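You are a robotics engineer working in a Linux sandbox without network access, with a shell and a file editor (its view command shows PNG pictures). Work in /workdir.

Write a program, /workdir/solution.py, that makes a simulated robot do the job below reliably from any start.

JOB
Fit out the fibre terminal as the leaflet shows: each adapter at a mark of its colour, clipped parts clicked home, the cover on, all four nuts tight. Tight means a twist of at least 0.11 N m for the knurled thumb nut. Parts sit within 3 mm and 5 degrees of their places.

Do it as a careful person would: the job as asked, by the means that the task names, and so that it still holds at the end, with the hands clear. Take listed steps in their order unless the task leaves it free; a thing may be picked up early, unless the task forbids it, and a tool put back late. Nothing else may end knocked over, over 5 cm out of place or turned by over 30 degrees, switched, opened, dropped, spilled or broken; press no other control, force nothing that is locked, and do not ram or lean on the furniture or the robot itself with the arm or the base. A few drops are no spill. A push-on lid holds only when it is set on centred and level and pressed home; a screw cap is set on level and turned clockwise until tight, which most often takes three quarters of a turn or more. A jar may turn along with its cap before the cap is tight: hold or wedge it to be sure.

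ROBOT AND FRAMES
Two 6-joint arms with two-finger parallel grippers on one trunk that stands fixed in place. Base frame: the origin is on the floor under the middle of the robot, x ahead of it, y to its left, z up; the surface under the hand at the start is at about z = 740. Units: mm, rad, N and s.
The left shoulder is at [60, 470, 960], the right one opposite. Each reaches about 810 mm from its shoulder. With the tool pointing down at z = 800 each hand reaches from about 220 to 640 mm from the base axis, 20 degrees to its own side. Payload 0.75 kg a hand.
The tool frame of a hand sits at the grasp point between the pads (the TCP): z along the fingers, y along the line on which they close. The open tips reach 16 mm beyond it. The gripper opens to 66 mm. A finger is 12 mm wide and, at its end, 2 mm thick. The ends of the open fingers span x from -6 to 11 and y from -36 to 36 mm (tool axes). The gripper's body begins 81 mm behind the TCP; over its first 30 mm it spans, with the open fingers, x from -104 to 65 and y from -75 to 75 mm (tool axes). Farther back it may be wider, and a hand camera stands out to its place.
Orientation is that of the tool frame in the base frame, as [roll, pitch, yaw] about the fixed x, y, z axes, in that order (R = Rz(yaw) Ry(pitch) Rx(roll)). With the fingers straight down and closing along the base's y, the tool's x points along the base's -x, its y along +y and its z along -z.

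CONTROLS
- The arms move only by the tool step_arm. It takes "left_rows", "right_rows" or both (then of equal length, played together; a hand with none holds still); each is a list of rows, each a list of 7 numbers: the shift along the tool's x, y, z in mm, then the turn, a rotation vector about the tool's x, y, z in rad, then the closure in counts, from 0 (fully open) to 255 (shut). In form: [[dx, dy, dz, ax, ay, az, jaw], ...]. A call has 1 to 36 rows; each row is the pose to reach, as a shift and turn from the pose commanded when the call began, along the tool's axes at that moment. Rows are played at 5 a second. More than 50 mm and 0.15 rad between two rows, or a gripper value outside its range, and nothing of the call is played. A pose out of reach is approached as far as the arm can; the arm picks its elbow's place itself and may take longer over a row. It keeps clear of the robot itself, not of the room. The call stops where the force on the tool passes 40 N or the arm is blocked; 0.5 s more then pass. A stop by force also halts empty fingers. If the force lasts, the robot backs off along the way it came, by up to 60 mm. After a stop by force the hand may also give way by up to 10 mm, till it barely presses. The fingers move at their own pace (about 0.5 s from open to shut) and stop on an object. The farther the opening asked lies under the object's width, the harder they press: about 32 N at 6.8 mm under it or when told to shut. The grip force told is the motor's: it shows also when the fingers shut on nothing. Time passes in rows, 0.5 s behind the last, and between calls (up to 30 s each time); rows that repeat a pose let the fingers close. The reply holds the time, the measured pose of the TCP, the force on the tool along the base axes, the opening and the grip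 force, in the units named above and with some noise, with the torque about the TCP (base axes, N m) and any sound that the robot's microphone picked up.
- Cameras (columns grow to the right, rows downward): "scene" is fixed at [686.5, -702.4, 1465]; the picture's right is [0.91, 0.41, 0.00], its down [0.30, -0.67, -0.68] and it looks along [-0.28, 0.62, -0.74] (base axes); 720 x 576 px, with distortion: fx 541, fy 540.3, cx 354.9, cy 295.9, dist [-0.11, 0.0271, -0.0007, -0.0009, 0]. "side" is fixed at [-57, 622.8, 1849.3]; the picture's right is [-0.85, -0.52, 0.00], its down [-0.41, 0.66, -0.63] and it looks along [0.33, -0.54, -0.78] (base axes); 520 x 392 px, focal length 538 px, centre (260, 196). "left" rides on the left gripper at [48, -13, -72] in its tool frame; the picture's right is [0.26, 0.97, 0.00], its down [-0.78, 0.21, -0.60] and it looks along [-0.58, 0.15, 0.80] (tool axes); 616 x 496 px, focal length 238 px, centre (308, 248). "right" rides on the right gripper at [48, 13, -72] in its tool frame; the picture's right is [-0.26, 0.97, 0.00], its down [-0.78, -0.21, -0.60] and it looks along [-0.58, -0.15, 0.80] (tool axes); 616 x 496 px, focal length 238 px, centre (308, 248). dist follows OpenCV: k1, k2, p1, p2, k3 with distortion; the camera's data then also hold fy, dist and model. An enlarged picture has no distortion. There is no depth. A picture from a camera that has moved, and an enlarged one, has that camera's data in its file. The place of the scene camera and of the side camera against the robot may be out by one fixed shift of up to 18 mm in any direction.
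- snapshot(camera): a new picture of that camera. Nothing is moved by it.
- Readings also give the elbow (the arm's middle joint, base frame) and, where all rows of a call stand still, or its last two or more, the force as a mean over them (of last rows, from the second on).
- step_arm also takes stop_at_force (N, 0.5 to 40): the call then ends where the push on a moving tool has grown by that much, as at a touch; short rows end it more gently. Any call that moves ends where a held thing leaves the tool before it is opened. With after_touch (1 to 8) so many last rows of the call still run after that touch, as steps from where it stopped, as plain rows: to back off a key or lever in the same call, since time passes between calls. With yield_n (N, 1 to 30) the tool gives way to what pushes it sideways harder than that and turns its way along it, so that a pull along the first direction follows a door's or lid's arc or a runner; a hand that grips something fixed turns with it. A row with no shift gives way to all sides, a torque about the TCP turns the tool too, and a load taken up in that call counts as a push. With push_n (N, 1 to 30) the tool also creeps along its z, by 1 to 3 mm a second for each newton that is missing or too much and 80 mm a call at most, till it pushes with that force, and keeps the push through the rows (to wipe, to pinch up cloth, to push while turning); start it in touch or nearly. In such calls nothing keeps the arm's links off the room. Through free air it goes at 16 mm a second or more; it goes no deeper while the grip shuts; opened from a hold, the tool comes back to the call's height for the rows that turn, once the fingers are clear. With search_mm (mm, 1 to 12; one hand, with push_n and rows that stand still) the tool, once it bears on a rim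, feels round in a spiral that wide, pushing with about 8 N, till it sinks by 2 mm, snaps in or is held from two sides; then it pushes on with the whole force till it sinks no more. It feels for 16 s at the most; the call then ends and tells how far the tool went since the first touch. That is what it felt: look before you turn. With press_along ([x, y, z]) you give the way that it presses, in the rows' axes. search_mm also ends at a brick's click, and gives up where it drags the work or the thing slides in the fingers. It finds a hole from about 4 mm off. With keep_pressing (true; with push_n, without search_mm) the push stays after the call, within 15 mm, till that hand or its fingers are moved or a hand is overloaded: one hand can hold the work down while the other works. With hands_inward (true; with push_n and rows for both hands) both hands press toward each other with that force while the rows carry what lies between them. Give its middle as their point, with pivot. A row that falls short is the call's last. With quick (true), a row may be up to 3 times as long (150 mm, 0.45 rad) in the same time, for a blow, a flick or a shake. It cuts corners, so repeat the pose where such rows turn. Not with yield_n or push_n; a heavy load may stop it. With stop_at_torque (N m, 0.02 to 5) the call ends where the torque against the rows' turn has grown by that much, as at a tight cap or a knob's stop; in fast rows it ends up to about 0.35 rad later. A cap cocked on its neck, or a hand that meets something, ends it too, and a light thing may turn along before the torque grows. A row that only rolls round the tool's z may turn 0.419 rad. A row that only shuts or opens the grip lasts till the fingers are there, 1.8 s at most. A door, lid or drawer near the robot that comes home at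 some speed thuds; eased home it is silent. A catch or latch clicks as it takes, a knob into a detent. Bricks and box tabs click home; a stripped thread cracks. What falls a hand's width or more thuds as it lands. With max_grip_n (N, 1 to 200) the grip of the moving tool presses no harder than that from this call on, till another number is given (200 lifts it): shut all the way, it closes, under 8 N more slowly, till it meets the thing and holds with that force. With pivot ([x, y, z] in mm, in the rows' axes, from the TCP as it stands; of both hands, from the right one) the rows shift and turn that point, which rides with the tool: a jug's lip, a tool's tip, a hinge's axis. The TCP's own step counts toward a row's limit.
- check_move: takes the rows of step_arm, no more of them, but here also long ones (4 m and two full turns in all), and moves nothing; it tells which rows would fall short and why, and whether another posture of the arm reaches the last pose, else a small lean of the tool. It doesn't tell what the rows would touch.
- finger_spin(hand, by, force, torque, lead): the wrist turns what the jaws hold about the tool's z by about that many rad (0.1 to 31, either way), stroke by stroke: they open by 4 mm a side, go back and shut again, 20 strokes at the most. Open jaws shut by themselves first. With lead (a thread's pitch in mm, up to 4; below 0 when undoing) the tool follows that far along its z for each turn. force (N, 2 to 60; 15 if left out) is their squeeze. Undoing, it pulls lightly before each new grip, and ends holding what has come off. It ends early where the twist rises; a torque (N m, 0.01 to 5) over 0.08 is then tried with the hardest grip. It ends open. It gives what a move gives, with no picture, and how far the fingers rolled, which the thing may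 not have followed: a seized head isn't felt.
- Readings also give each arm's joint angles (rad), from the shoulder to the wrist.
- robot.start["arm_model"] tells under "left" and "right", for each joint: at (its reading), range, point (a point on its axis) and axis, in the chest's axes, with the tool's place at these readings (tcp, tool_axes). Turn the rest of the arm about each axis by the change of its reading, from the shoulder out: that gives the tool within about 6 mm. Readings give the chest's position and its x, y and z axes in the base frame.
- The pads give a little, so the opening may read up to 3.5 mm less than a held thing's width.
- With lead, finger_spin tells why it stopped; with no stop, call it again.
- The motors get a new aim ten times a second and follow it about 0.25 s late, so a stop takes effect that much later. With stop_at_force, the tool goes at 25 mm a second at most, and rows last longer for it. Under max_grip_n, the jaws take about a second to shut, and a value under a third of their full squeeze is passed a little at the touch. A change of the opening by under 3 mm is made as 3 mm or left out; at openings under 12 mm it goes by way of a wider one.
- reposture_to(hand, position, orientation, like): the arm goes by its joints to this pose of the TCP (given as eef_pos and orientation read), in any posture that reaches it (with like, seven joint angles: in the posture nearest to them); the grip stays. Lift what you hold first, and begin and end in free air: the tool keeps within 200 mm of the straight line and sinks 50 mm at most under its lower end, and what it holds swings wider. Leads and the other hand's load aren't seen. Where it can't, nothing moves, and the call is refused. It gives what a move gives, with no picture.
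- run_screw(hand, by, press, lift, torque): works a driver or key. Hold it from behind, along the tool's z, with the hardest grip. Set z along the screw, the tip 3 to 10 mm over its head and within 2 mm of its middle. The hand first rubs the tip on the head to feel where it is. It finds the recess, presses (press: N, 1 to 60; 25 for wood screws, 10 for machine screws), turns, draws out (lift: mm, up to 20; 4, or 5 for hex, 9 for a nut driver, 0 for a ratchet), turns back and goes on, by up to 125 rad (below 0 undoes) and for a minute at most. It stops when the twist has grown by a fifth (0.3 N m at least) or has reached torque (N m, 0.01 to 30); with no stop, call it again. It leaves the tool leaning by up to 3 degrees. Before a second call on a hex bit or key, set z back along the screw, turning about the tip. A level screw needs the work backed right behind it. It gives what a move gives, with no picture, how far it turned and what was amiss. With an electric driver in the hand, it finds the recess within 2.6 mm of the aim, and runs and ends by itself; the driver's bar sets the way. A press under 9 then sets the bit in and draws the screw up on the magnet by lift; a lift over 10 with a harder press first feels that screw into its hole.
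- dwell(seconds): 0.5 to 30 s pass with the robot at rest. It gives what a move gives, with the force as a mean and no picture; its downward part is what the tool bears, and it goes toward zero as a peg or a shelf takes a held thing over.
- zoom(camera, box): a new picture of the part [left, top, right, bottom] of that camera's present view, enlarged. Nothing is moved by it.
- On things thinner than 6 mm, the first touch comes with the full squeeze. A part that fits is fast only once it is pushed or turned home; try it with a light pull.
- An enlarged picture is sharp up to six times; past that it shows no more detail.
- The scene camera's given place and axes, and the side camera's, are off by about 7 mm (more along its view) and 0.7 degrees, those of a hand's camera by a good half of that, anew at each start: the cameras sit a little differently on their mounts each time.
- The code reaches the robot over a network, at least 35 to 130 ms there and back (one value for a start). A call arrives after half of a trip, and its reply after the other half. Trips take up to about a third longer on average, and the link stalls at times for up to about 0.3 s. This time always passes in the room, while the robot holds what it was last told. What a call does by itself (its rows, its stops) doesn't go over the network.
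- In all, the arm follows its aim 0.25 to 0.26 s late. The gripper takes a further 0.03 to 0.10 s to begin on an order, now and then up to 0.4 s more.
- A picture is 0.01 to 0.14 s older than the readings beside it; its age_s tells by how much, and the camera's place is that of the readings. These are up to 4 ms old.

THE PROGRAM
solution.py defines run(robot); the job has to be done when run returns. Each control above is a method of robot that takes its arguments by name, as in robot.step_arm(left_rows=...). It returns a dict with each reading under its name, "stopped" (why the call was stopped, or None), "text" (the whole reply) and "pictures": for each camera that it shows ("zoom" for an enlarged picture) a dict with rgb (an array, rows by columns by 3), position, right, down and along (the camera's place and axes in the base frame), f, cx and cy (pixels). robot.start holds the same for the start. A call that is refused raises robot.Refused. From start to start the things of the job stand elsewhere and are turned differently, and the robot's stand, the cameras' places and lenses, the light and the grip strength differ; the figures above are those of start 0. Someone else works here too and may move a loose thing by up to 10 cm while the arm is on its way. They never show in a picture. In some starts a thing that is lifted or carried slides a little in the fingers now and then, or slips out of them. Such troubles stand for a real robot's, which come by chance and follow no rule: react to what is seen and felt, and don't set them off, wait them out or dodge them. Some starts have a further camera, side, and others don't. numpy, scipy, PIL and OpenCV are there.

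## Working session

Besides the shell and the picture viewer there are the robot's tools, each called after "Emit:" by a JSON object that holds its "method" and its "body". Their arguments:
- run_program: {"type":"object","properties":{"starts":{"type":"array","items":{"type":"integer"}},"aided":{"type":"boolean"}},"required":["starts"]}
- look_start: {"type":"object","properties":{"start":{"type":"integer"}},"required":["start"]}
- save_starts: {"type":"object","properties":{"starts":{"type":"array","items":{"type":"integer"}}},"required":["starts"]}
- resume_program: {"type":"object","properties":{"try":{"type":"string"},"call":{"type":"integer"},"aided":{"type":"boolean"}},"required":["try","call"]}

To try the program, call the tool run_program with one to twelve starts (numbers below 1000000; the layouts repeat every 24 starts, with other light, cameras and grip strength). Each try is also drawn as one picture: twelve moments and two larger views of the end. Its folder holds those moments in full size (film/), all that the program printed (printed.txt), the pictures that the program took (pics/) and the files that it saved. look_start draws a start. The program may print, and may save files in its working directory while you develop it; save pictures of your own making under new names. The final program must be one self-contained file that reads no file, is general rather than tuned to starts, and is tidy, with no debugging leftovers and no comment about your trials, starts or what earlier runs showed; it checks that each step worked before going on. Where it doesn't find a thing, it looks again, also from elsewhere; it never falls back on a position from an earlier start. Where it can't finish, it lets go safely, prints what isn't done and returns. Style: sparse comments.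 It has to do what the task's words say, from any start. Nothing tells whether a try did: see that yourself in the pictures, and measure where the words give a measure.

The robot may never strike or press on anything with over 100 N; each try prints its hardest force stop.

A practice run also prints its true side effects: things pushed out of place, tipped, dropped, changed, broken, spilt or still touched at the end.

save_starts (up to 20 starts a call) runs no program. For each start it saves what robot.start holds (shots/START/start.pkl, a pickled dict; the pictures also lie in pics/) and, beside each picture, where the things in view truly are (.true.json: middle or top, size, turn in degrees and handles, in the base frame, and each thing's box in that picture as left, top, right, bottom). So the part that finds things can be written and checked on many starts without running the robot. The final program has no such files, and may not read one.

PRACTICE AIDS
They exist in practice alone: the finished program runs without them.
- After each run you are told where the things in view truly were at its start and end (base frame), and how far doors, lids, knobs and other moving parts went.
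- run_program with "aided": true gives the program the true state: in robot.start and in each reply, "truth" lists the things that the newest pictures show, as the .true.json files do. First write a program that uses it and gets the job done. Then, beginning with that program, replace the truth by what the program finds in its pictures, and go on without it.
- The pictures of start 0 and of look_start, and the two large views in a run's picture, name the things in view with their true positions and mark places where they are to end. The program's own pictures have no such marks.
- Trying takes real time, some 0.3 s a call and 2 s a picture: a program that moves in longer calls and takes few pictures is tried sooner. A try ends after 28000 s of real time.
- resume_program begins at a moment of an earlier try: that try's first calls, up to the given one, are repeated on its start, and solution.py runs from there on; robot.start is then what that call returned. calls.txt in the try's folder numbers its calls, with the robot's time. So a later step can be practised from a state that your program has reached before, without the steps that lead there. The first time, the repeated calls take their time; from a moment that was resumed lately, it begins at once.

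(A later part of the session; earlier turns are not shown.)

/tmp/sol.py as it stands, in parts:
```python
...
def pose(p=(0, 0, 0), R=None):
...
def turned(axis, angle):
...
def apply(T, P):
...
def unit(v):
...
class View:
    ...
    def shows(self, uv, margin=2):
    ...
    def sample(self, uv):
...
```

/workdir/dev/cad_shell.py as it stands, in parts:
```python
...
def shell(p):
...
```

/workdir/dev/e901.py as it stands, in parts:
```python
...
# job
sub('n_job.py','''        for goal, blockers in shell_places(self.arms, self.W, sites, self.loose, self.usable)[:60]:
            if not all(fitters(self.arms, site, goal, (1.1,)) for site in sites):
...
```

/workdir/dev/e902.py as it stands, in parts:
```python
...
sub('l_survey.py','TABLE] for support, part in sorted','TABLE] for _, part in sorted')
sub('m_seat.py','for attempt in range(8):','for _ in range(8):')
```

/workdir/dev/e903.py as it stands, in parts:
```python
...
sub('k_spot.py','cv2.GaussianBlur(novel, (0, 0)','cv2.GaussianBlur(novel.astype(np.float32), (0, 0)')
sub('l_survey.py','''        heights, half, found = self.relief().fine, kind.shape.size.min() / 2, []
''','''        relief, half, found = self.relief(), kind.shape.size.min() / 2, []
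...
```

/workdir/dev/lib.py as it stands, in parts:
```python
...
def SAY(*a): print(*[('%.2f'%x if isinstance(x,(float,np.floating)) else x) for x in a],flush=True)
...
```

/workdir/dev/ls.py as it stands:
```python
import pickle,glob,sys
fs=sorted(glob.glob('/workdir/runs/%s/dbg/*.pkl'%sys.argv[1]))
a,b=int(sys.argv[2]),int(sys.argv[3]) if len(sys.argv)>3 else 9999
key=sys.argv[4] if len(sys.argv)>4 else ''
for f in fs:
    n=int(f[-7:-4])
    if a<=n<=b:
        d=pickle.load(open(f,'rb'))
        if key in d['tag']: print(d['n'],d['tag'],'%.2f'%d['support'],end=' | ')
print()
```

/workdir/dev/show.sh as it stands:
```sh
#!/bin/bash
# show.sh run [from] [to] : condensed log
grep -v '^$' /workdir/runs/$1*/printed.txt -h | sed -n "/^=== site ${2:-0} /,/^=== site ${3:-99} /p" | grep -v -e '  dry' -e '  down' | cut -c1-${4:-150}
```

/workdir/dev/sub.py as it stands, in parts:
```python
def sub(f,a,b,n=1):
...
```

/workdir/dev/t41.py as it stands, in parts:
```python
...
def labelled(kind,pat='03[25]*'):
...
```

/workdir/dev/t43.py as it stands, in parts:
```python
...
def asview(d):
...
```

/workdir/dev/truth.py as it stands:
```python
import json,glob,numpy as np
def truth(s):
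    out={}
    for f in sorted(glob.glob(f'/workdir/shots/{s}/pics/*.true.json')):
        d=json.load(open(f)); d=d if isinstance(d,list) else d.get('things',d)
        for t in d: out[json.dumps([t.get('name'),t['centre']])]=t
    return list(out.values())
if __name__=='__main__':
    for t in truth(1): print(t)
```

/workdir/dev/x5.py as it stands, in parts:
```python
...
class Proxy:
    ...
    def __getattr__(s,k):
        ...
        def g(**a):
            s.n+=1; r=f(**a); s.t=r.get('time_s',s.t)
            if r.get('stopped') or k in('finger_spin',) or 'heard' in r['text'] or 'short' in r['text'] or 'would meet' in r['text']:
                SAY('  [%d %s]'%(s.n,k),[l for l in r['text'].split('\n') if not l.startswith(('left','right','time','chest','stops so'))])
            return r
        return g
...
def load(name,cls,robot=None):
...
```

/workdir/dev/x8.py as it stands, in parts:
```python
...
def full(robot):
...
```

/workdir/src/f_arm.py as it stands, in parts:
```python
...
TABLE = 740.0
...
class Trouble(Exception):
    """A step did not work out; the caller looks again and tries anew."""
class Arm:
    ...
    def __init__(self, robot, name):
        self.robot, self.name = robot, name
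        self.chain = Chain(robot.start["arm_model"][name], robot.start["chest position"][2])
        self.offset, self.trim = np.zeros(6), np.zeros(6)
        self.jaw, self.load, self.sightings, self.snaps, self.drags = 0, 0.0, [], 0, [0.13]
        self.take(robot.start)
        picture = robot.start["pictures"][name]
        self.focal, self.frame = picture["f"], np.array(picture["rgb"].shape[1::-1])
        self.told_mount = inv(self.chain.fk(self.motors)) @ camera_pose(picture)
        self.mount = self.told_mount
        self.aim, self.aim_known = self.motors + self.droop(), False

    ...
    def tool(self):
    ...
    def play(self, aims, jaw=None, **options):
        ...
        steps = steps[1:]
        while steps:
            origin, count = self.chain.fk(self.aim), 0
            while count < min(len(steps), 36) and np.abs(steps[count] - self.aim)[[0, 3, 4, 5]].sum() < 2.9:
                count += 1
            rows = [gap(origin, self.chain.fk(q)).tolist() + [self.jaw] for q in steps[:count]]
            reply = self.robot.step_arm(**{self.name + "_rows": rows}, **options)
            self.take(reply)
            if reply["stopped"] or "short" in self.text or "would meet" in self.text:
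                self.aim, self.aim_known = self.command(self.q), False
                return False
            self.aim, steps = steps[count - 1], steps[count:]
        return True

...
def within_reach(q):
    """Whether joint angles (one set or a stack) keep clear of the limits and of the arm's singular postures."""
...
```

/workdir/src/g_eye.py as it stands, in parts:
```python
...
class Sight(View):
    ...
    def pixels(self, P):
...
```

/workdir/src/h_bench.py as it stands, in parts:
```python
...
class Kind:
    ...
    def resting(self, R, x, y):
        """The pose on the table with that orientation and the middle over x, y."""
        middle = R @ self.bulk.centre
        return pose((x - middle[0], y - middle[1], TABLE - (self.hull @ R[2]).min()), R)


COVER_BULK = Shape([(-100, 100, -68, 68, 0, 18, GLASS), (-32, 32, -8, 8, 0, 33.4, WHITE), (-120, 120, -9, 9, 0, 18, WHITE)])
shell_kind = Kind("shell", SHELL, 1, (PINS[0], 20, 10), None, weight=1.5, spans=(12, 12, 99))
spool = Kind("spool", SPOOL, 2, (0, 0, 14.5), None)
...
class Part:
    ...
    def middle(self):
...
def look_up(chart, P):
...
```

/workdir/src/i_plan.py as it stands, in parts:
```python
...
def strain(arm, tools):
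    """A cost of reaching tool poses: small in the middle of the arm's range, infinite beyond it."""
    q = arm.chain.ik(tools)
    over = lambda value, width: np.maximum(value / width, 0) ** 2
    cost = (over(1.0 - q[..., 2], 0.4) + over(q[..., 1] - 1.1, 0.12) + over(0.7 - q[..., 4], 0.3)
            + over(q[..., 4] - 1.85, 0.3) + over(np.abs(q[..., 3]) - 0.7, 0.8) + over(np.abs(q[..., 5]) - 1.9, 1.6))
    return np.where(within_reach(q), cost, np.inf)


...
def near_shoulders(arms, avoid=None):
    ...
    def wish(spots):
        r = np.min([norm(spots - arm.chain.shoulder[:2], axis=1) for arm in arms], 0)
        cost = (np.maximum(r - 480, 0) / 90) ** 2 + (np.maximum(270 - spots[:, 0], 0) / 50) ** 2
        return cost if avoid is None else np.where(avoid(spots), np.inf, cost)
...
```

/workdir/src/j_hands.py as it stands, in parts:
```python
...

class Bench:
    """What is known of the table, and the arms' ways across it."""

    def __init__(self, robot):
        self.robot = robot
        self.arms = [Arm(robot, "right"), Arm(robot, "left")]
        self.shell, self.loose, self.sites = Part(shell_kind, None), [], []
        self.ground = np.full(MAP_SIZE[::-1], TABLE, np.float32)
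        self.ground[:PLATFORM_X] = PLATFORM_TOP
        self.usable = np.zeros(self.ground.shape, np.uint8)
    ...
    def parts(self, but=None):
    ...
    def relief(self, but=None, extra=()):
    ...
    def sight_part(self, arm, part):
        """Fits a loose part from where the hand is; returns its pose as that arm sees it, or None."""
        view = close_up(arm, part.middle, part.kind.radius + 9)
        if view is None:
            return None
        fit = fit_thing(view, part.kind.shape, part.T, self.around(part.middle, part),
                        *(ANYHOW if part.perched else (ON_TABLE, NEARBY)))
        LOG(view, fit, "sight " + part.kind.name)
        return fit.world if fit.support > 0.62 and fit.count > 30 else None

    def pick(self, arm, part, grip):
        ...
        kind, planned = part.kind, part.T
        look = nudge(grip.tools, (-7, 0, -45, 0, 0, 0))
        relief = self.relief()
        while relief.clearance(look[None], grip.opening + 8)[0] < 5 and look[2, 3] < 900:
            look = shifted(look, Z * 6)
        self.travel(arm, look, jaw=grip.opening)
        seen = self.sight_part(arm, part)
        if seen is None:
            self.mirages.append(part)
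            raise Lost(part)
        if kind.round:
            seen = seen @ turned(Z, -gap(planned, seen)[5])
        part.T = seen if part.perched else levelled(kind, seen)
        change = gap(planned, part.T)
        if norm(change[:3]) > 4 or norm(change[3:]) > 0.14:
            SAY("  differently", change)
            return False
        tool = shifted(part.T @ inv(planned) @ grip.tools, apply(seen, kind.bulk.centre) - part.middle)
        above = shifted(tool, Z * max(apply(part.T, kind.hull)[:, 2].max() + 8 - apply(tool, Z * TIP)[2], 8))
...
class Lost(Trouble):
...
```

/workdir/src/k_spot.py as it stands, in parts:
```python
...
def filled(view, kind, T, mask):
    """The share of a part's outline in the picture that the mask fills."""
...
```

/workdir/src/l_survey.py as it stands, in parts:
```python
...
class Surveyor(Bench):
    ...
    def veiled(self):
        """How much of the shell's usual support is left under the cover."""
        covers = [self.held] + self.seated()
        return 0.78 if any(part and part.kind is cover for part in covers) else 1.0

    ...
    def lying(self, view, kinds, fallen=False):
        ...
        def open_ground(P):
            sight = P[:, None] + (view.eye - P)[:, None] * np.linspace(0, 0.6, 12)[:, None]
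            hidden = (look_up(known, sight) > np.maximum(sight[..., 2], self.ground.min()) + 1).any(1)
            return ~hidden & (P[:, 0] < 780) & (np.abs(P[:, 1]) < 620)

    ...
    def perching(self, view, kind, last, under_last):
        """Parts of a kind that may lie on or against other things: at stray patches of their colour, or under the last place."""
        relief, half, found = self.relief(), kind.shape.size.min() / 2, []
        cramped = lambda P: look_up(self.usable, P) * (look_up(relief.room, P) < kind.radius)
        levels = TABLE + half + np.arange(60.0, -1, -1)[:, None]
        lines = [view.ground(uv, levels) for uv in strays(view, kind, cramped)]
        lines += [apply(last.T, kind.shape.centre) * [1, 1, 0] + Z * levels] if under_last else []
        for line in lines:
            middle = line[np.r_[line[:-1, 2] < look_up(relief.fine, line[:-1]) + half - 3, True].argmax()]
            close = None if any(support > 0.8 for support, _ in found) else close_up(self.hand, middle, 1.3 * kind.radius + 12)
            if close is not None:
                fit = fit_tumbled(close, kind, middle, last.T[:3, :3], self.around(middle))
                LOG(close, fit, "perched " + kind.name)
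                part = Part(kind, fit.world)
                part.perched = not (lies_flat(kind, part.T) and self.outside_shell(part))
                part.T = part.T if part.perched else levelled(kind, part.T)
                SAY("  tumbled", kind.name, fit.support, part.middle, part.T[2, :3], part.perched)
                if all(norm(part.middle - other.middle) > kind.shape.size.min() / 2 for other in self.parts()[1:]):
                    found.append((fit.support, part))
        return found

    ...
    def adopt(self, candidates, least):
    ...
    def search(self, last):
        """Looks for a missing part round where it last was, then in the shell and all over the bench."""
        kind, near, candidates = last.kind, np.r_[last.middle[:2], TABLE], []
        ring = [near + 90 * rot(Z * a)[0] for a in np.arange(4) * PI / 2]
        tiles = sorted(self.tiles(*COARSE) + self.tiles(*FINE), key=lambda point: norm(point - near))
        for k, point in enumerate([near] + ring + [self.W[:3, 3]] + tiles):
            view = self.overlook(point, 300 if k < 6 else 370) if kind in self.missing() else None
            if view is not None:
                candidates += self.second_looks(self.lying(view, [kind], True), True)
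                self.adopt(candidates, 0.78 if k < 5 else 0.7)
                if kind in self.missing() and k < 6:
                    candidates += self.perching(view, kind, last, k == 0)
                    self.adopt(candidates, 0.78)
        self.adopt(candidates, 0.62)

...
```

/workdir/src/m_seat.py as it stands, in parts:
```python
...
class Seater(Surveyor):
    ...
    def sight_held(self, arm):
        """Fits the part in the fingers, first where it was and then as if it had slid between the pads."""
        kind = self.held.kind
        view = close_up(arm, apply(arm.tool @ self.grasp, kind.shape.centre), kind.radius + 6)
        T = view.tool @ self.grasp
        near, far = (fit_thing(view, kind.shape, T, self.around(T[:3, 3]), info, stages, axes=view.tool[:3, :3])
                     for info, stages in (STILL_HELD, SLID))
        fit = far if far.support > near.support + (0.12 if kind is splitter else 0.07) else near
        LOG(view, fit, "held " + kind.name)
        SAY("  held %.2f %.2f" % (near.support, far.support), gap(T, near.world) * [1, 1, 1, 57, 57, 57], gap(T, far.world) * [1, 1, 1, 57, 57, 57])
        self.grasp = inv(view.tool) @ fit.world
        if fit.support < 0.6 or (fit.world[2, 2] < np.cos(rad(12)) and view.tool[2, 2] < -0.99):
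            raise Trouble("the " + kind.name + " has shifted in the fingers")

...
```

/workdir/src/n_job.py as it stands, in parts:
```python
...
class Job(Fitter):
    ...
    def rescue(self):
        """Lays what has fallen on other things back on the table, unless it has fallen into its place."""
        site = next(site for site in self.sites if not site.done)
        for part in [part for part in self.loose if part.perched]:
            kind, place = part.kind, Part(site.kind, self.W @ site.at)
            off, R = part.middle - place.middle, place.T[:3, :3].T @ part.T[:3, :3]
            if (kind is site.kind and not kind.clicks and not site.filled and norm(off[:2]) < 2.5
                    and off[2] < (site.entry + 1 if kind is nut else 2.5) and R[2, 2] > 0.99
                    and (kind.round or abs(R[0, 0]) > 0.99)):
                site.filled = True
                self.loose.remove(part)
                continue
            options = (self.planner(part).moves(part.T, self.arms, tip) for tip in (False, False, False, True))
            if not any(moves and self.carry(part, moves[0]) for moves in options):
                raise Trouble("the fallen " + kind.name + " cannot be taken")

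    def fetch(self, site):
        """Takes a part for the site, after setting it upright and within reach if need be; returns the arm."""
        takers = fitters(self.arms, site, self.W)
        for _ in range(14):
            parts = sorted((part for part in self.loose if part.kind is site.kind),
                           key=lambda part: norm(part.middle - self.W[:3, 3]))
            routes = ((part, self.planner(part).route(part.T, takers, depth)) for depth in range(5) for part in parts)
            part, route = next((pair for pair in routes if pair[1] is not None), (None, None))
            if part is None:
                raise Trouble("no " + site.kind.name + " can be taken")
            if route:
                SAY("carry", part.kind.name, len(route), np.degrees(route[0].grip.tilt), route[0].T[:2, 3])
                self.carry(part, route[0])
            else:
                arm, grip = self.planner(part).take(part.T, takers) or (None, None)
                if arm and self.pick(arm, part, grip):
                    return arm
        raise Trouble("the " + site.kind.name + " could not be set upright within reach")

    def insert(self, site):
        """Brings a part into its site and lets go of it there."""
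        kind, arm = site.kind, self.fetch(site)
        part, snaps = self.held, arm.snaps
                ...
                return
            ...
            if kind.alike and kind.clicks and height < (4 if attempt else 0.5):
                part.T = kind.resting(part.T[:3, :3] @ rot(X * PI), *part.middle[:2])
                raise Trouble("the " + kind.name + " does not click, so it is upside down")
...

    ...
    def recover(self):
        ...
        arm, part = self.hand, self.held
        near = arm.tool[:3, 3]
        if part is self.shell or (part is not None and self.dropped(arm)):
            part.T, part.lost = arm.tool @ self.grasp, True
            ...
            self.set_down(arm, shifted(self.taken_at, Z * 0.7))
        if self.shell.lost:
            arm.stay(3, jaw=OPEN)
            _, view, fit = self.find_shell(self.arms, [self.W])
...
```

```bash
cd /workdir/dev; cat > t46.py <<'EOF'
from lib import *
out=pickle.load(open('/workdir/runs/037_start14/chk.pkl','rb'))
g=np.full(MAP_SIZE[::-1],TABLE,np.float32)
def margin(T):
    P=apply(T,BODY); d=np.hypot(np.maximum(P[:,0]-PLATFORM_X,0),np.maximum(P[:,2]-PLATFORM_TOP,0)); return d.min(),BODY[d.argmin()]
ok=[]
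for name,T,q,t in out:
    if 'body' in t: print(name,T[:3,3].round(),q,'m %.0f'%margin(T)[0],margin(T)[1],t[t.find('row'):][:75])
    elif 'every' in t: ok.append(margin(T)[0])
print(np.sort(ok)[:40].round())
k=0
for name,T,q,t in out:
    if 'joint' in t and k<8: k+=1; print(name,T[:3,3].round(),q,t[t.find('row'):][:95])
EOF
python3 t46.py; python3 - <<'EOF'
import pickle
s=pickle.load(open('/workdir/shots/14/start.pkl','rb')); print(s['arm_model']['right']['range'])
EOF
```

```text
left [216. 137. 806.] [-1.13  0.35  2.02  0.    0.77 -2.04] m 30 [ 49.  26. -60.] row 5 (row 5: the arm would meet the robot's body; short by 17.0 mm and 0.0
right [ 206. -470.  866.] [-0.   -0.49  2.73  0.    0.9   1.58] m 91 [ 38. -26. -60.] row 5 (row 5: the arm would meet the robot's body; short by 11.0 mm and 0.0
right [ 223. -249.  805.] [ 0.66  0.1   2.55  0.92  0.49 -1.98] m 31 [ 28.  75. -81.] row 5 (row 5: the arm would meet the robot's body; short by 9.0 mm and 0.0 
left [231. 186. 759.] [-1.03  0.4   2.18  0.    0.56  0.48] m 4 [-28. -75. -81.] row 5 (row 5: the arm would meet the robot's body; short by 35.0 mm and 0.0
left [235.  79. 759.] [-1.15  0.6   1.77  0.    0.77 -0.02] m 4 [  0. -75. -81.] row 5 (row 5: the arm would meet the robot's body; short by 30.0 mm and 0.0
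left [222. 340. 805.] [-0.28 -0.02  2.73 -0.91  0.53 -0.92] m 31 [-88.  32. -81.] row 5 (row 5: the arm would meet the robot's body; short by 16.0 mm and 0.0
left [211. 240. 805.] [-1.05  0.37  2.08  0.09  1.11  0.13] m 31 [-28. -75. -81.] row 5 (row 5: the arm would meet the robot's body; short by 36.0 mm and 0.0
right [ 221. -402.  803.] [-0.27  0.16  2.68  0.81  0.84 -2.78] m 13 [ 28.  75. -81.] row 5 (row 5: the arm would meet the robot's body; short by 31.0 mm and 0.0
right [ 232. -135.  759.] [ 1.1   0.49  2.    0.    0.66 -1.15] m 4 [-28.  60. -81.] row 5 (row 5: the arm would meet the robot's body; short by 34.0 mm and 0.0
[ 4.  4.  4.  4.  4.  4.  4.  4.  6.  6.  8.  8.  8.  8.  9. 10. 10. 11. 12. 12. 12. 13. 13. 13. 13. 13. 13. 14. 15. 15. 15. 15. 15. 15. 16. 16. 17. 18. 19. 19.]
right [ 228. -155.  801.] [ 0.89  0.77  1.51  0.35  1.61 -2.78] row 4, 5 (row 4: joint 6 at its end (1 is at the shoulder); short by 4.0 mm and 0.611 rad; anot
left [343. 127. 863.] [-0.94  0.91  0.91  0.15  1.96 -2.9 ] row 3, 4, 5 (row 3: joint 5 at its end (1 is at the shoulder); short by 5.0 mm and 0.14 rad; an
left [318.  35. 865.] [-1.1   0.97  0.7   0.16  1.85  0.4 ] row 4, 5 (row 4: joint 5 at its end (1 is at the shoulder); short by 11.0 mm and 0.244 rad; no 
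left [349. 251. 801.] [-0.54  0.83  1.39 -0.2   1.72  2.92] row 4, 5 (row 4: joint 6 at its end (1 is at the shoulder); short by 2.0 mm and 0.401 rad; anot
left [305.  20. 863.] [-1.21  0.43  1.79  0.75  0.54  1.91] row 4, 5 (row 4: joint 6 at its end (1 is at the shoulder); short by 3.0 mm and 0.698 rad; anot
left [295. 335. 759.] [-0.52  0.29  2.41  0.    0.44  2.8 ] row 4, 5 (row 4: joint 6 at its end (1 is at the shoulder); short by 5.0 mm and 0.401 rad; anot
left [224. 234. 861.] [-0.78  0.49  1.81 -0.27  1.63  2.87] row 4, 5 (row 4: joint 6 at its end (1 is at the shoulder); short by 3.0 mm and 0.506 rad; anot
right [ 282. -367.  806.] [ 0.43  0.06  2.49  0.    0.59 -2.85] row 4, 5 (row 4: joint 6 at its end (1 is at the shoulder); short by 4.0 mm and 0.349 rad; anot
[[-3.05433, 3.05433], [-1.81514, 1.22173], [0.0, 0.0], [0.03491, 3.10669], [-3.05433, 3.05433], [-1.8326, 2.19911], [-3.05433, 3.05433]]
```

```bash
cd /workdir; for s in 14 15 16; do dev/show.sh 035_start$s 17 99 | grep -e '  shell' -e '^===' -e '  seat' -e held| cut -c1-75; done; python3 dev/ls.py 035_start14 95 200 shell
```

```text
=== site 17 cover call 1075 t 2034.70 real 2026.69 cpu 136.25 rss 303
  shell 0.57 1046 [-0.71 -0.01 -0.18 -0.43 -0.26  0.03]
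  held 0.88 0.87 [ 0.65 -0.13 -0.07 -0.32  0.23  0.08] [ 0.76 -0.16 -0.33 -
  shell 0.51 1300 [-0.09  0.05  0.33  0.01  0.1  -0.05]
  seat 0.88 [-0.36  0.92  0.08  1.28  0.11  0.13]
=== site 18 nut call 1098 t 2074.00 real 2072.20 cpu 139.68 rss 303
  shell 0.65 850 [-0.2  -0.33  0.04 -0.42 -0.03  0.04]
  held 0.97 0.94 [ 0.15 -0.3   0.72 -0.51  0.24  0.  ] [ 0.1  -0.56  1.09 -
  shell 0.59 1613 [ 0.8   3.8  -0.19  0.13  0.19  1.44]
  seat 0.96 [ 0.12 -0.17  0.45  0.02  0.31  0.02]
=== site 19 nut call 1213 t 2252.20 real 2314.12 cpu 145.17 rss 303
  shell 0.60 984 [ 0.63  0.16 -0.01  0.33 -0.01 -0.02]
  held 0.93 0.91 [-0.01 -0.33  0.42 -0.46  0.08  0.01] [-0.12 -0.42  0.61 -
  shell 0.49 1390 [ 0.77  2.42  0.49 -0.53 -0.17 -1.89]
  seat 0.96 [ 0.   -0.55  0.97  0.35  0.12 -0.09]
=== site 17 cover call 1099 t 2225.10 real 2156.55 cpu 133.56 rss 288
  shell 0.69 1036 [-0.39  0.51 -0.17 -0.48  0.07 -0.06]
  held 0.79 0.80 [ 0.04 -0.1   0.27 -0.25 -0.17 -0.03] [-0.16 -0.15  0.76 -
  shell 0.58 1354 [ 0.01  0.09  0.35 -0.06 -0.14  0.05]
  seat 0.96 [-0.21  0.61  0.09  0.14 -0.12  0.08]
=== site 18 nut call 1121 t 2258.70 real 2194.17 cpu 135.95 rss 288
  shell 0.62 1251 [ 0.62 -1.17 -0.57  0.11 -0.16  0.02]
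  held 0.91 0.90 [-0.46  1.    0.89  0.39  0.24 -0.  ] [-0.8   1.29  1.47  
  shell 0.67 903 [ 0.73 -1.64  0.71  0.48 -0.11  0.25]
  seat 0.96 [-0.19  0.42  1.07  0.68  0.41 -0.  ]
=== site 19 nut call 1239 t 2455.90 real 2465.71 cpu 141.80 rss 288
  shell 0.65 962 [-1.71  0.23  0.19 -0.21  0.21 -0.03]
  held 0.95 0.94 [-0.64 -0.25  0.22 -0.16  0.73  0.04] [-0.75 -0.24  0.32 -
  shell 0.56 950 [-0.04  1.19 -0.14 -0.28  0.09 -1.29]
  seat 0.95 [-0.12  0.05  1.13  0.23  0.49  0.04]
=== site 17 cover call 979 t 1921.40 real 1930.18 cpu 135.86 rss 300
  shell 0.59 1070 [-0.66 -0.28 -0.01 -0.57 -0.16  0.12]
  held 0.75 0.74 [ 0.26  0.07  0.5   0.19 -0.72  0.14] [ 1.37  0.02 -0.04  
  shell 0.53 1334 [-0.2   0.22 -0.04  0.14 -0.06  0.03]
  seat 0.79 [-0.96  0.76 -0.23  0.28  0.27 -0.04]
=== site 18 nut call 1002 t 1960.00 real 1971.61 cpu 138.46 rss 300
  shell 0.57 929 [ 0.02 -1.5  -0.18 -0.27  0.04 -0.23]
  held 0.94 0.94 [ 0.61  0.29  0.34  0.29 -0.19 -0.  ] [ 0.71  0.41  0.55  
  shell 0.55 890 [ 0.94  1.73 -0.08 -0.32  0.15  1.31]
  seat 0.95 [-0.13 -0.49  0.73  0.4   0.44 -0.02]
=== site 19 nut call 1100 t 2127.20 real 2205.33 cpu 144.48 rss 300
  shell 0.64 897 [-0.44  2.38  0.31  0.22 -0.02 -0.18]
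  held 0.95 0.91 [-0.11 -0.54  1.   -0.34  0.07 -0.  ] [-0.39 -0.85  1.54 -
  shell 0.58 762 [ 0.28  0.35  0.11 -0.1  -0.12 -0.88]
  seat 0.95 [ 0.27 -0.49  0.54  0.63  0.36  0.03]
97 shell 0.77 | 99 shell 0.77 | 102 shell 0.82 | 112 shell 0.79 | 115 shell 0.78 | 125 shell 0.79 | 129 shell 0.79 | 131 shell 0.79 | 135 shell 0.77 | 137 shell 0.77 | 140 shell 0.77 | 142 shell 0.76 | 144 shell 0.57 | 146 shell 0.51 | 150 shell 0.65 | 159 shell 0.59 | 163 shell 0.60 | 173 shell 0.49 | 
```

View /workdir/runs/035_start15/film.png

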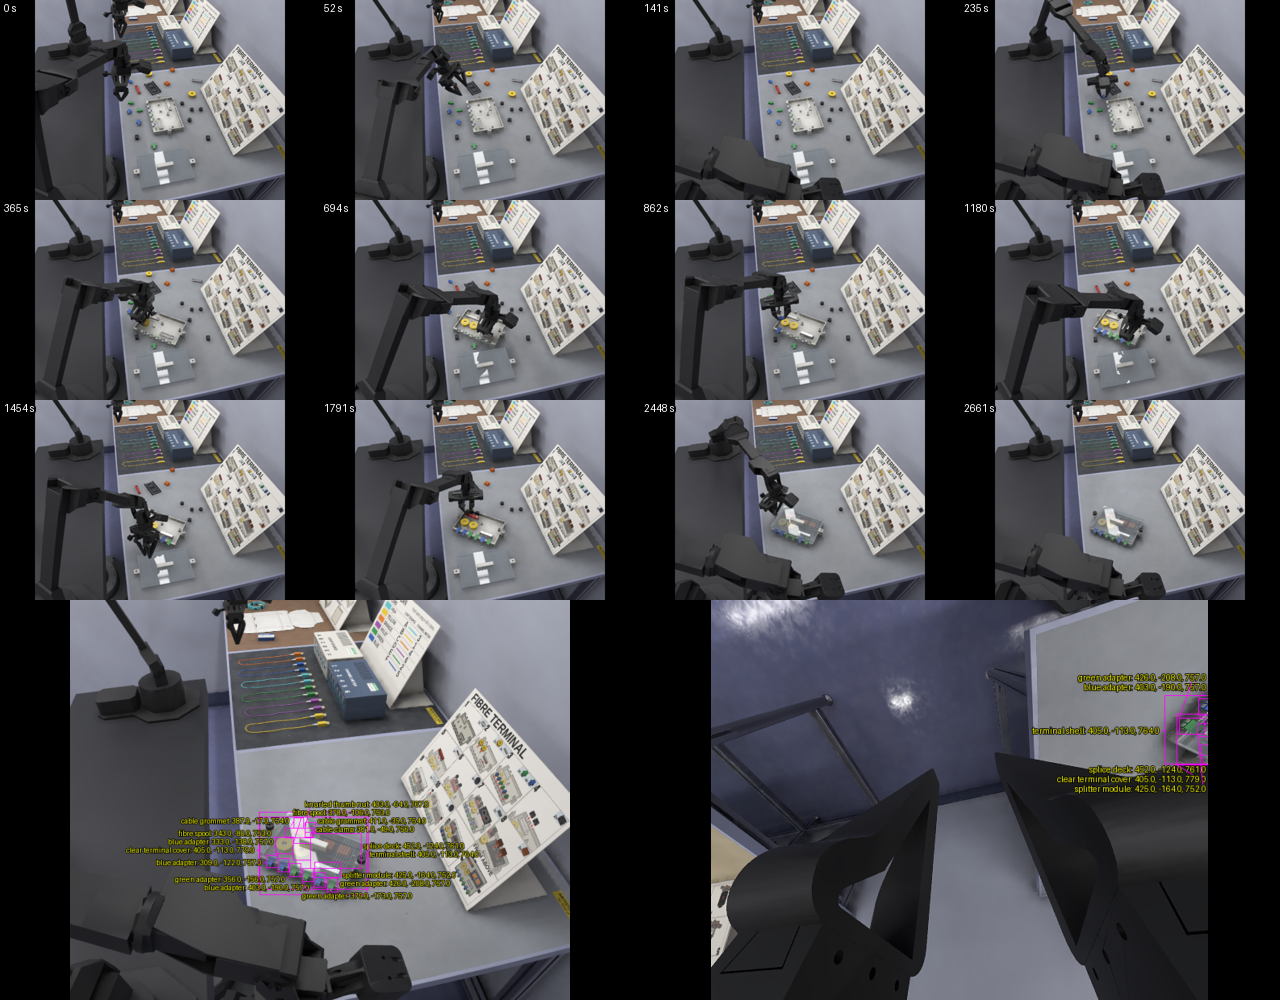

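```bash
cd /workdir/dev; cat > e904.py <<'EOF'
from sub import sub
sub('j_hands.py','''class Bench:
''','''def shows_underside(view, T):
    """Whether a standing grommet shows the dark grooves that run beside its web underneath."""
    x, y = np.meshgrid(np.linspace(-4.5, 4.5, 19), np.arange(-50, 51) / 10)
    uv = view.pixels(apply(T, np.stack([x, y, 0 * x + GROMMET.size[2]], -1)))
    across = np.median(view.sample(uv).mean(2), 1, keepdims=True)
    dips = cv2.morphologyEx(across, cv2.MORPH_BLACKHAT, np.ones((23, 1)))[12:-12]
    return T[2, 2] > 0.9 and unit(view.eye - T[:3, 3])[2] > 0.85 and view.shows(uv).all() and dips.sum() > 6


class Bench:
''')
sub('j_hands.py','''        return fit.world if fit.support > 0.62 and fit.count > 30 else None
''','''        if fit.support < (0.7 if part.perched else 0.62) or fit.count < 30:
            return None
        return part.kind.upended(fit.world) if part.kind is grommet and shows_underside(view, fit.world) else fit.world
''')
sub('h_bench.py','''        return pose((x - middle[0], y - middle[1], TABLE - (self.hull @ R[2]).min()), R)
''','''        return pose((x - middle[0], y - middle[1], TABLE - (self.hull @ R[2]).min()), R)

    def upended(self, T):
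        return T @ pose(self.bulk.centre) @ turned(X, PI) @ pose(-self.bulk.centre)
''')
sub('n_job.py','part.T = kind.resting(part.T[:3, :3] @ rot(X * PI), *part.middle[:2])','part.T = kind.upended(part.T)')
sub('n_job.py','for _ in range(14):','for _ in range(20):')
sub('n_job.py','''                raise Trouble("the fallen " + kind.name + " cannot be taken")
''','''                self.mirages.append(part)
                raise Lost(part)
''')
sub('n_job.py','''        near = arm.tool[:3, 3]
''','''        near, bumped = arm.tool[:3, 3], arm.stop and "left the tool" not in arm.stop
''')
sub('n_job.py','''        if self.shell.lost:
''','''        if self.shell.lost or bumped or self.setbacks in (4, 8):
''')
sub('l_survey.py','return 0.78 if any(','return 0.68 if any(')
sub('l_survey.py','~hidden & (P[:, 0] < 780) &','~hidden & (P[:, 0] > 195) & (P[:, 0] < 780) &')
sub('l_survey.py','self.adopt(candidates, 0.78 if k < 5 else 0.7)','self.adopt(candidates, 0.72)')
sub('l_survey.py','''                    candidates += self.perching(view, kind, last, k == 0)
                    self.adopt(candidates, 0.78)
''','''                    candidates += [(support - 0.06, part) for support, part in self.perching(view, kind, last, k == 0)]
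                    self.adopt(candidates, 0.72)
''')
sub('l_survey.py','''                SAY("  tumbled", kind.name, fit.support, part.middle, part.T[2, :3], part.perched)
                if all(norm(part.middle - other.middle) > kind.shape.size.min() / 2 for other in self.parts()[1:]):
                    found.append((fit.support, part))
''','''                hull = apply(part.T, kind.hull)
                over = hull[:, 2] - look_up(relief.fine, hull)
                colour = filled(view, kind, part.T, view.masks[kind.shape.material[0]][-1])
                SAY("  tumbled", kind.name, fit.support, part.middle, part.T[2, :3], part.perched, colour, over.min(), np.mean(over < -10))
                if (over.min() < 9 and np.mean(over < -10) < 0.35
                        and all(norm(part.middle - other.middle) > half for other in self.parts()[1:])):
                    found.append((fit.support * min(colour / 0.65, 1), part))
''')
sub('m_seat.py','if fit.support < 0.6 or (','if fit.support < (0.5 if kind is splitter else 0.6) or (')
sub('f_arm.py','''            if reply["stopped"] or "short" in self.text or "would meet" in self.text:
''','''            barred = "short" in self.text or "would meet" in self.text
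            if barred or reply["stopped"]:
                self.barred += [self.q] * barred
''')
sub('f_arm.py','''        self.jaw, self.load, self.sightings, self.snaps, self.drags = 0, 0.0, [], 0, [0.13]
''','''        self.jaw, self.load, self.snaps = 0, 0.0, 0
        self.sightings, self.barred, self.drags = [], [], [0.13]
''')
sub('i_plan.py','''    return np.where(within_reach(q), cost, np.inf)
''','''    for barred in arm.barred:
        cost = cost + 4 * np.exp(-((q - barred) ** 2 @ (1, 1, 1, 1, 1, 0.3)) / 0.1)
    return np.where(within_reach(q), cost, np.inf)
''')
sub('i_plan.py','(np.maximum(270 - spots[:, 0], 0) / 50) ** 2','(np.maximum(285 - spots[:, 0], 0) / 40) ** 2')
sub('/workdir/dev/x5.py',"if not l.startswith(('left','right','time','chest','stops so'))])\n            return r","if 'short' in l or 'meet' in l or not l.startswith(('left','right','time','chest','stops so'))])\n            return r")
EOF
python3 e904.py; cat > t47.py <<'EOF'
from t43 import *
for run,ok,h,s in labelled('grommet'): print(ok,bool(shows_underside(asview(s),s['world'])),end='; ')
EOF
python3 t47.py; sed -n '/def filled/,/^def rests/p' ../src/k_spot.py; cd ..; dev/show.sh 035_start6 9 10 | sed -n '/does not click/,$p' | head -24 | cut -c1-130
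```

```text
True False; True False; False True; True False; True False; True False; True False; False True; False True; False True; True False; True False; True False; False True; True False; True False; False True; True False; True False; False True; True False; False True; def filled(view, kind, T, mask):
    """The share of a part's outline in the picture that the mask fills."""
    ring = cv2.convexHull(view.pixels(apply(T, np.vstack(solids(kind.shape)))).astype(np.float32))[:, 0]
    uv = np.stack(combos(*np.linspace(ring.min(0), ring.max(0), 24).T), -1)
    uv = uv[np.isfinite(cast_all([(kind.shape, T)], view.eye, view.rays(uv) @ view.camera[:3, :3].T)[0])]
    seen = np.round(uv[view.shows(uv)]).astype(int)
    return mask[seen[:, 1], seen[:, 0]].mean() if len(seen) > 0.6 * len(uv) else 0.0


def rests_of(kind, fallen):
Trying again: the grommet does not click, so it is upside down
  at call 766
  let go 35.90 36.00 [2.61 2.62 2.63 2.64 2.65]
carry grommet 1 30.00 [ 296. -232.]
pick grommet right miss [ 0.58 -0.8  -0.03] z 0.08 change [ 0.94 -0.   -0.6 ]
  opening 20.10 20.90
  [780 step_arm] ['heard: thud']
  [781 step_arm] ['heard: thud']
INJECTED drop grommet row 7 of 13 [295.9, -225.9, 818.1] in shell [ -79.59 -162.3    78.55]
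Trying again: the arm was stopped on its way
  at call 781
  let go 26.00 25.80 [53.17 53.17 53.17 53.17 53.17]
  tumbled grommet 0.52 [ 369.24 -161.86  743.08] [0.41 0.9  0.16] True
  tumbled grommet 0.46 [ 434.03 -212.65  754.53] [-0.97 -0.12  0.19] True
  tumbled grommet 0.65 [ 390.47 -174.27  755.5 ] [-0.77  0.64 -0.01] True
  tumbled grommet 0.01 [ 299.98 -231.58  745.45] [ 0.  1. -0.] False
  tumbled grommet 0.62 [ 445.74 -193.17  780.39] [0.2  0.96 0.21] True
  tumbled grommet 0.68 [ 464.12 -221.25  767.21] [-0.52 -0.8  -0.29] True
  tumbled grommet 0.66 [ 369.64 -157.77  771.22] [-0.29  0.95 -0.09] True
  tumbled grommet 0.96 [ 298.49 -173.45  747.5 ] [ 0. -0.  1.] False
  tumbled grommet 0.00 [ 427.98 -186.72  738.68] [0.23 0.62 0.75] True
  tumbled grommet 0.46 [ 364.81 -163.82  759.36] [-0.83  0.5   0.26] True
  tumbled grommet 0.47 [ 340.35 -175.42  792.58] [-0.86 -0.33  0.39] True
  tumbled grommet 0.82 [ 293.68 -176.61  756.46] [-0.99  0.03 -0.16] True
```

```bash
cd /workdir && ls && cat solution.py && wc -l src/* && cat dev/x8.py && cat dev/build.py
```

```text
bak
dev
pics
runs
shots
solution.py
src
start0
import sys; sys.path.insert(0,'/workdir/dev')
from x11 import run
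    75 src/a_geom.py
   113 src/b_shape.py
    63 src/c_models.py
   194 src/d_fit.py
    65 src/e_chain.py
   194 src/f_arm.py
   153 src/g_eye.py
   127 src/h_bench.py
   280 src/i_plan.py
   204 src/j_hands.py
   142 src/k_spot.py
   270 src/l_survey.py
   247 src/m_seat.py
   208 src/n_job.py
  2335 total
from x5 import *
import lib
from truth import truth
def mark(b,site):
    k=b.sites.index(site); save(b,'s%02d.pkl'%k); SAY('=== site',k,site.kind.name,'call',b.robot.n,'t',b.robot.t,'real',time.time()-T0,'cpu',time.process_time(),'rss',__import__('resource').getrusage(0).ru_maxrss//1024)
lib.MARK_STEP=mark
T0=time.time()
def full(robot):
    try: lib.run(Proxy(robot))
    except Exception: traceback.print_exc(file=sys.stdout)
    import resource
    SAY('END real',time.time()-T0,'cpu',time.process_time(),'rss',resource.getrusage(0).ru_maxrss//1024); print('\n'*1500)
def resume(robot,name,ks=None,prep=None):
    try:
        b=load(name,Job,robot)
        if prep: prep(b)
        for k,site in enumerate(b.sites):
            if not site.done and (ks is None or k in ks): mark(b,site); b.persist(b.install,site)
        b.finish()
    except Exception: traceback.print_exc(file=sys.stdout)
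    SAY('END real',time.time()-T0); print('\n'*1500)
def which(robot):
    p=np.array(robot.start['right_eef_pos'])
    for d in glob.glob('/workdir/shots/*'):
        s=pickle.load(open(d+'/start.pkl','rb'))
        if norm(np.array(s['right_eef_pos'])-p)<1.5 and norm(np.array(s['left_eef_pos'])-robot.start['left_eef_pos'])<1.5: return int(d.split('/')[-1])
class Clumsy(Proxy):
    """drops held parts on purpose"""
    job=None; rate=0.3; rng=np.random.default_rng(5); last=-99
    def step_arm(s,**a):
        f=Proxy.__getattr__(s,'step_arm'); j=s.job
        key=[k for k in a if k.endswith('_rows')][0]; rows=a[key]
        if j and j.held is not None and j.held.kind not in (shell_kind,) and len(rows)>9 and key.startswith(j.hand.name) and norm(rows[-1][:2])>60 and s.n>s.last+100 and s.rng.random()<s.rate:
            k=int(s.rng.uniform(0.45,0.95)*len(rows)); s.last=s.n
            wide=int(255*(1-min(j.hand.opening+14,66)/66))
            r=f(**{key:rows[:k-2]+[x[:6]+[wide] for x in rows[k-2:k]]+[rows[k-1][:6]+[wide]]})
            r=f(**{key:[[0]*6+[255]]*3})
            r['stopped']='the held thing left the tool'
            SAY('INJECTED drop',j.held.kind.name,'row',k,'of',len(rows),r[j.hand.name+'_eef_pos'],'in shell',apply(inv(j.W),r[j.hand.name+'_eef_pos']))
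            return r
        return f(**a)
def mixed(clumsy):
    def run(robot):
        w=which(robot); SAY('start',w)
        if w not in clumsy: return full(robot)
        p=Clumsy(robot); p.rng=np.random.default_rng(w); init=Job.__init__
        def spy(s,r): init(s,r); p.job=s
        Job.__init__=spy
        try: lib.run(p)
        except Exception: traceback.print_exc(file=sys.stdout)
        SAY('END real',time.time()-T0); print('\n'*1500)
    return run
import glob,ast,sys,re
src=''.join(open(f).read() for f in sorted(glob.glob('/workdir/src/*.py')))
tree=ast.parse(src); kill=set()
for n in ast.walk(tree):
    if isinstance(n,ast.Expr) and isinstance(n.value,ast.Call) and getattr(n.value.func,'id','') in('SAY','LOG','DEV','MARK_STEP'):
        kill|=set(range(n.lineno,n.end_lineno+1))
lines=[l for i,l in enumerate(src.split('\n'),1) if i not in kill and not l.endswith('#DEV')]
out='\n'.join(lines)
ast.parse(out)
open(sys.argv[1] if len(sys.argv)>1 else '/workdir/solution.py','w').write(out)
print(len(lines),'lines; longest',max(map(len,lines)))
t=ast.parse(out)
names=[n.id for n in ast.walk(t) if isinstance(n,ast.Name) and isinstance(n.ctx,ast.Load)]+[n.attr for n in ast.walk(t) if isinstance(n,ast.Attribute) and isinstance(n.ctx,ast.Load)]
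for n in ast.walk(t):
    if isinstance(n,(ast.FunctionDef,ast.ClassDef)) and n.name not in names and not n.name.startswith('__'): print('unused',n.name)
    if isinstance(n,ast.Attribute) and isinstance(n.ctx,ast.Store) and n.attr not in names: print('unused attr',n.attr,n.lineno)
for n in t.body:
    if isinstance(n,ast.Assign):
        for m in ast.walk(n):
            if isinstance(m,ast.Name) and isinstance(m.ctx,ast.Store) and m.id not in names: print('unused const',m.id)
for f in ast.walk(t):
    if isinstance(f,ast.FunctionDef):
        loads={n.id for n in ast.walk(f) if isinstance(n,ast.Name) and isinstance(n.ctx,ast.Load)}
        for n in ast.walk(f):
            if isinstance(n,ast.Name) and isinstance(n.ctx,ast.Store) and n.id not in loads and n.id!='_': print('unused local',f.name,n.id)
        for a in f.args.args:
            if a.arg not in loads and a.arg!='self': print('unused arg',f.name,a.arg)
import builtins
defined={n.id for n in ast.walk(t) if isinstance(n,ast.Name) and isinstance(n.ctx,ast.Store)}|{n.name for n in ast.walk(t) if isinstance(n,(ast.FunctionDef,ast.ClassDef))}|{n.arg for n in ast.walk(t) if isinstance(n,ast.arg)}|{(a.asname or a.name) for n in ast.walk(t) if isinstance(n,(ast.Import,ast.ImportFrom)) for a in n.names}|{n.name for n in ast.walk(t) if isinstance(n,ast.ExceptHandler)}|set(dir(builtins))
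for n in ast.walk(t):
    if isinstance(n,ast.Name) and n.id not in defined: print('UNDEFINED',n.id,n.lineno)
```

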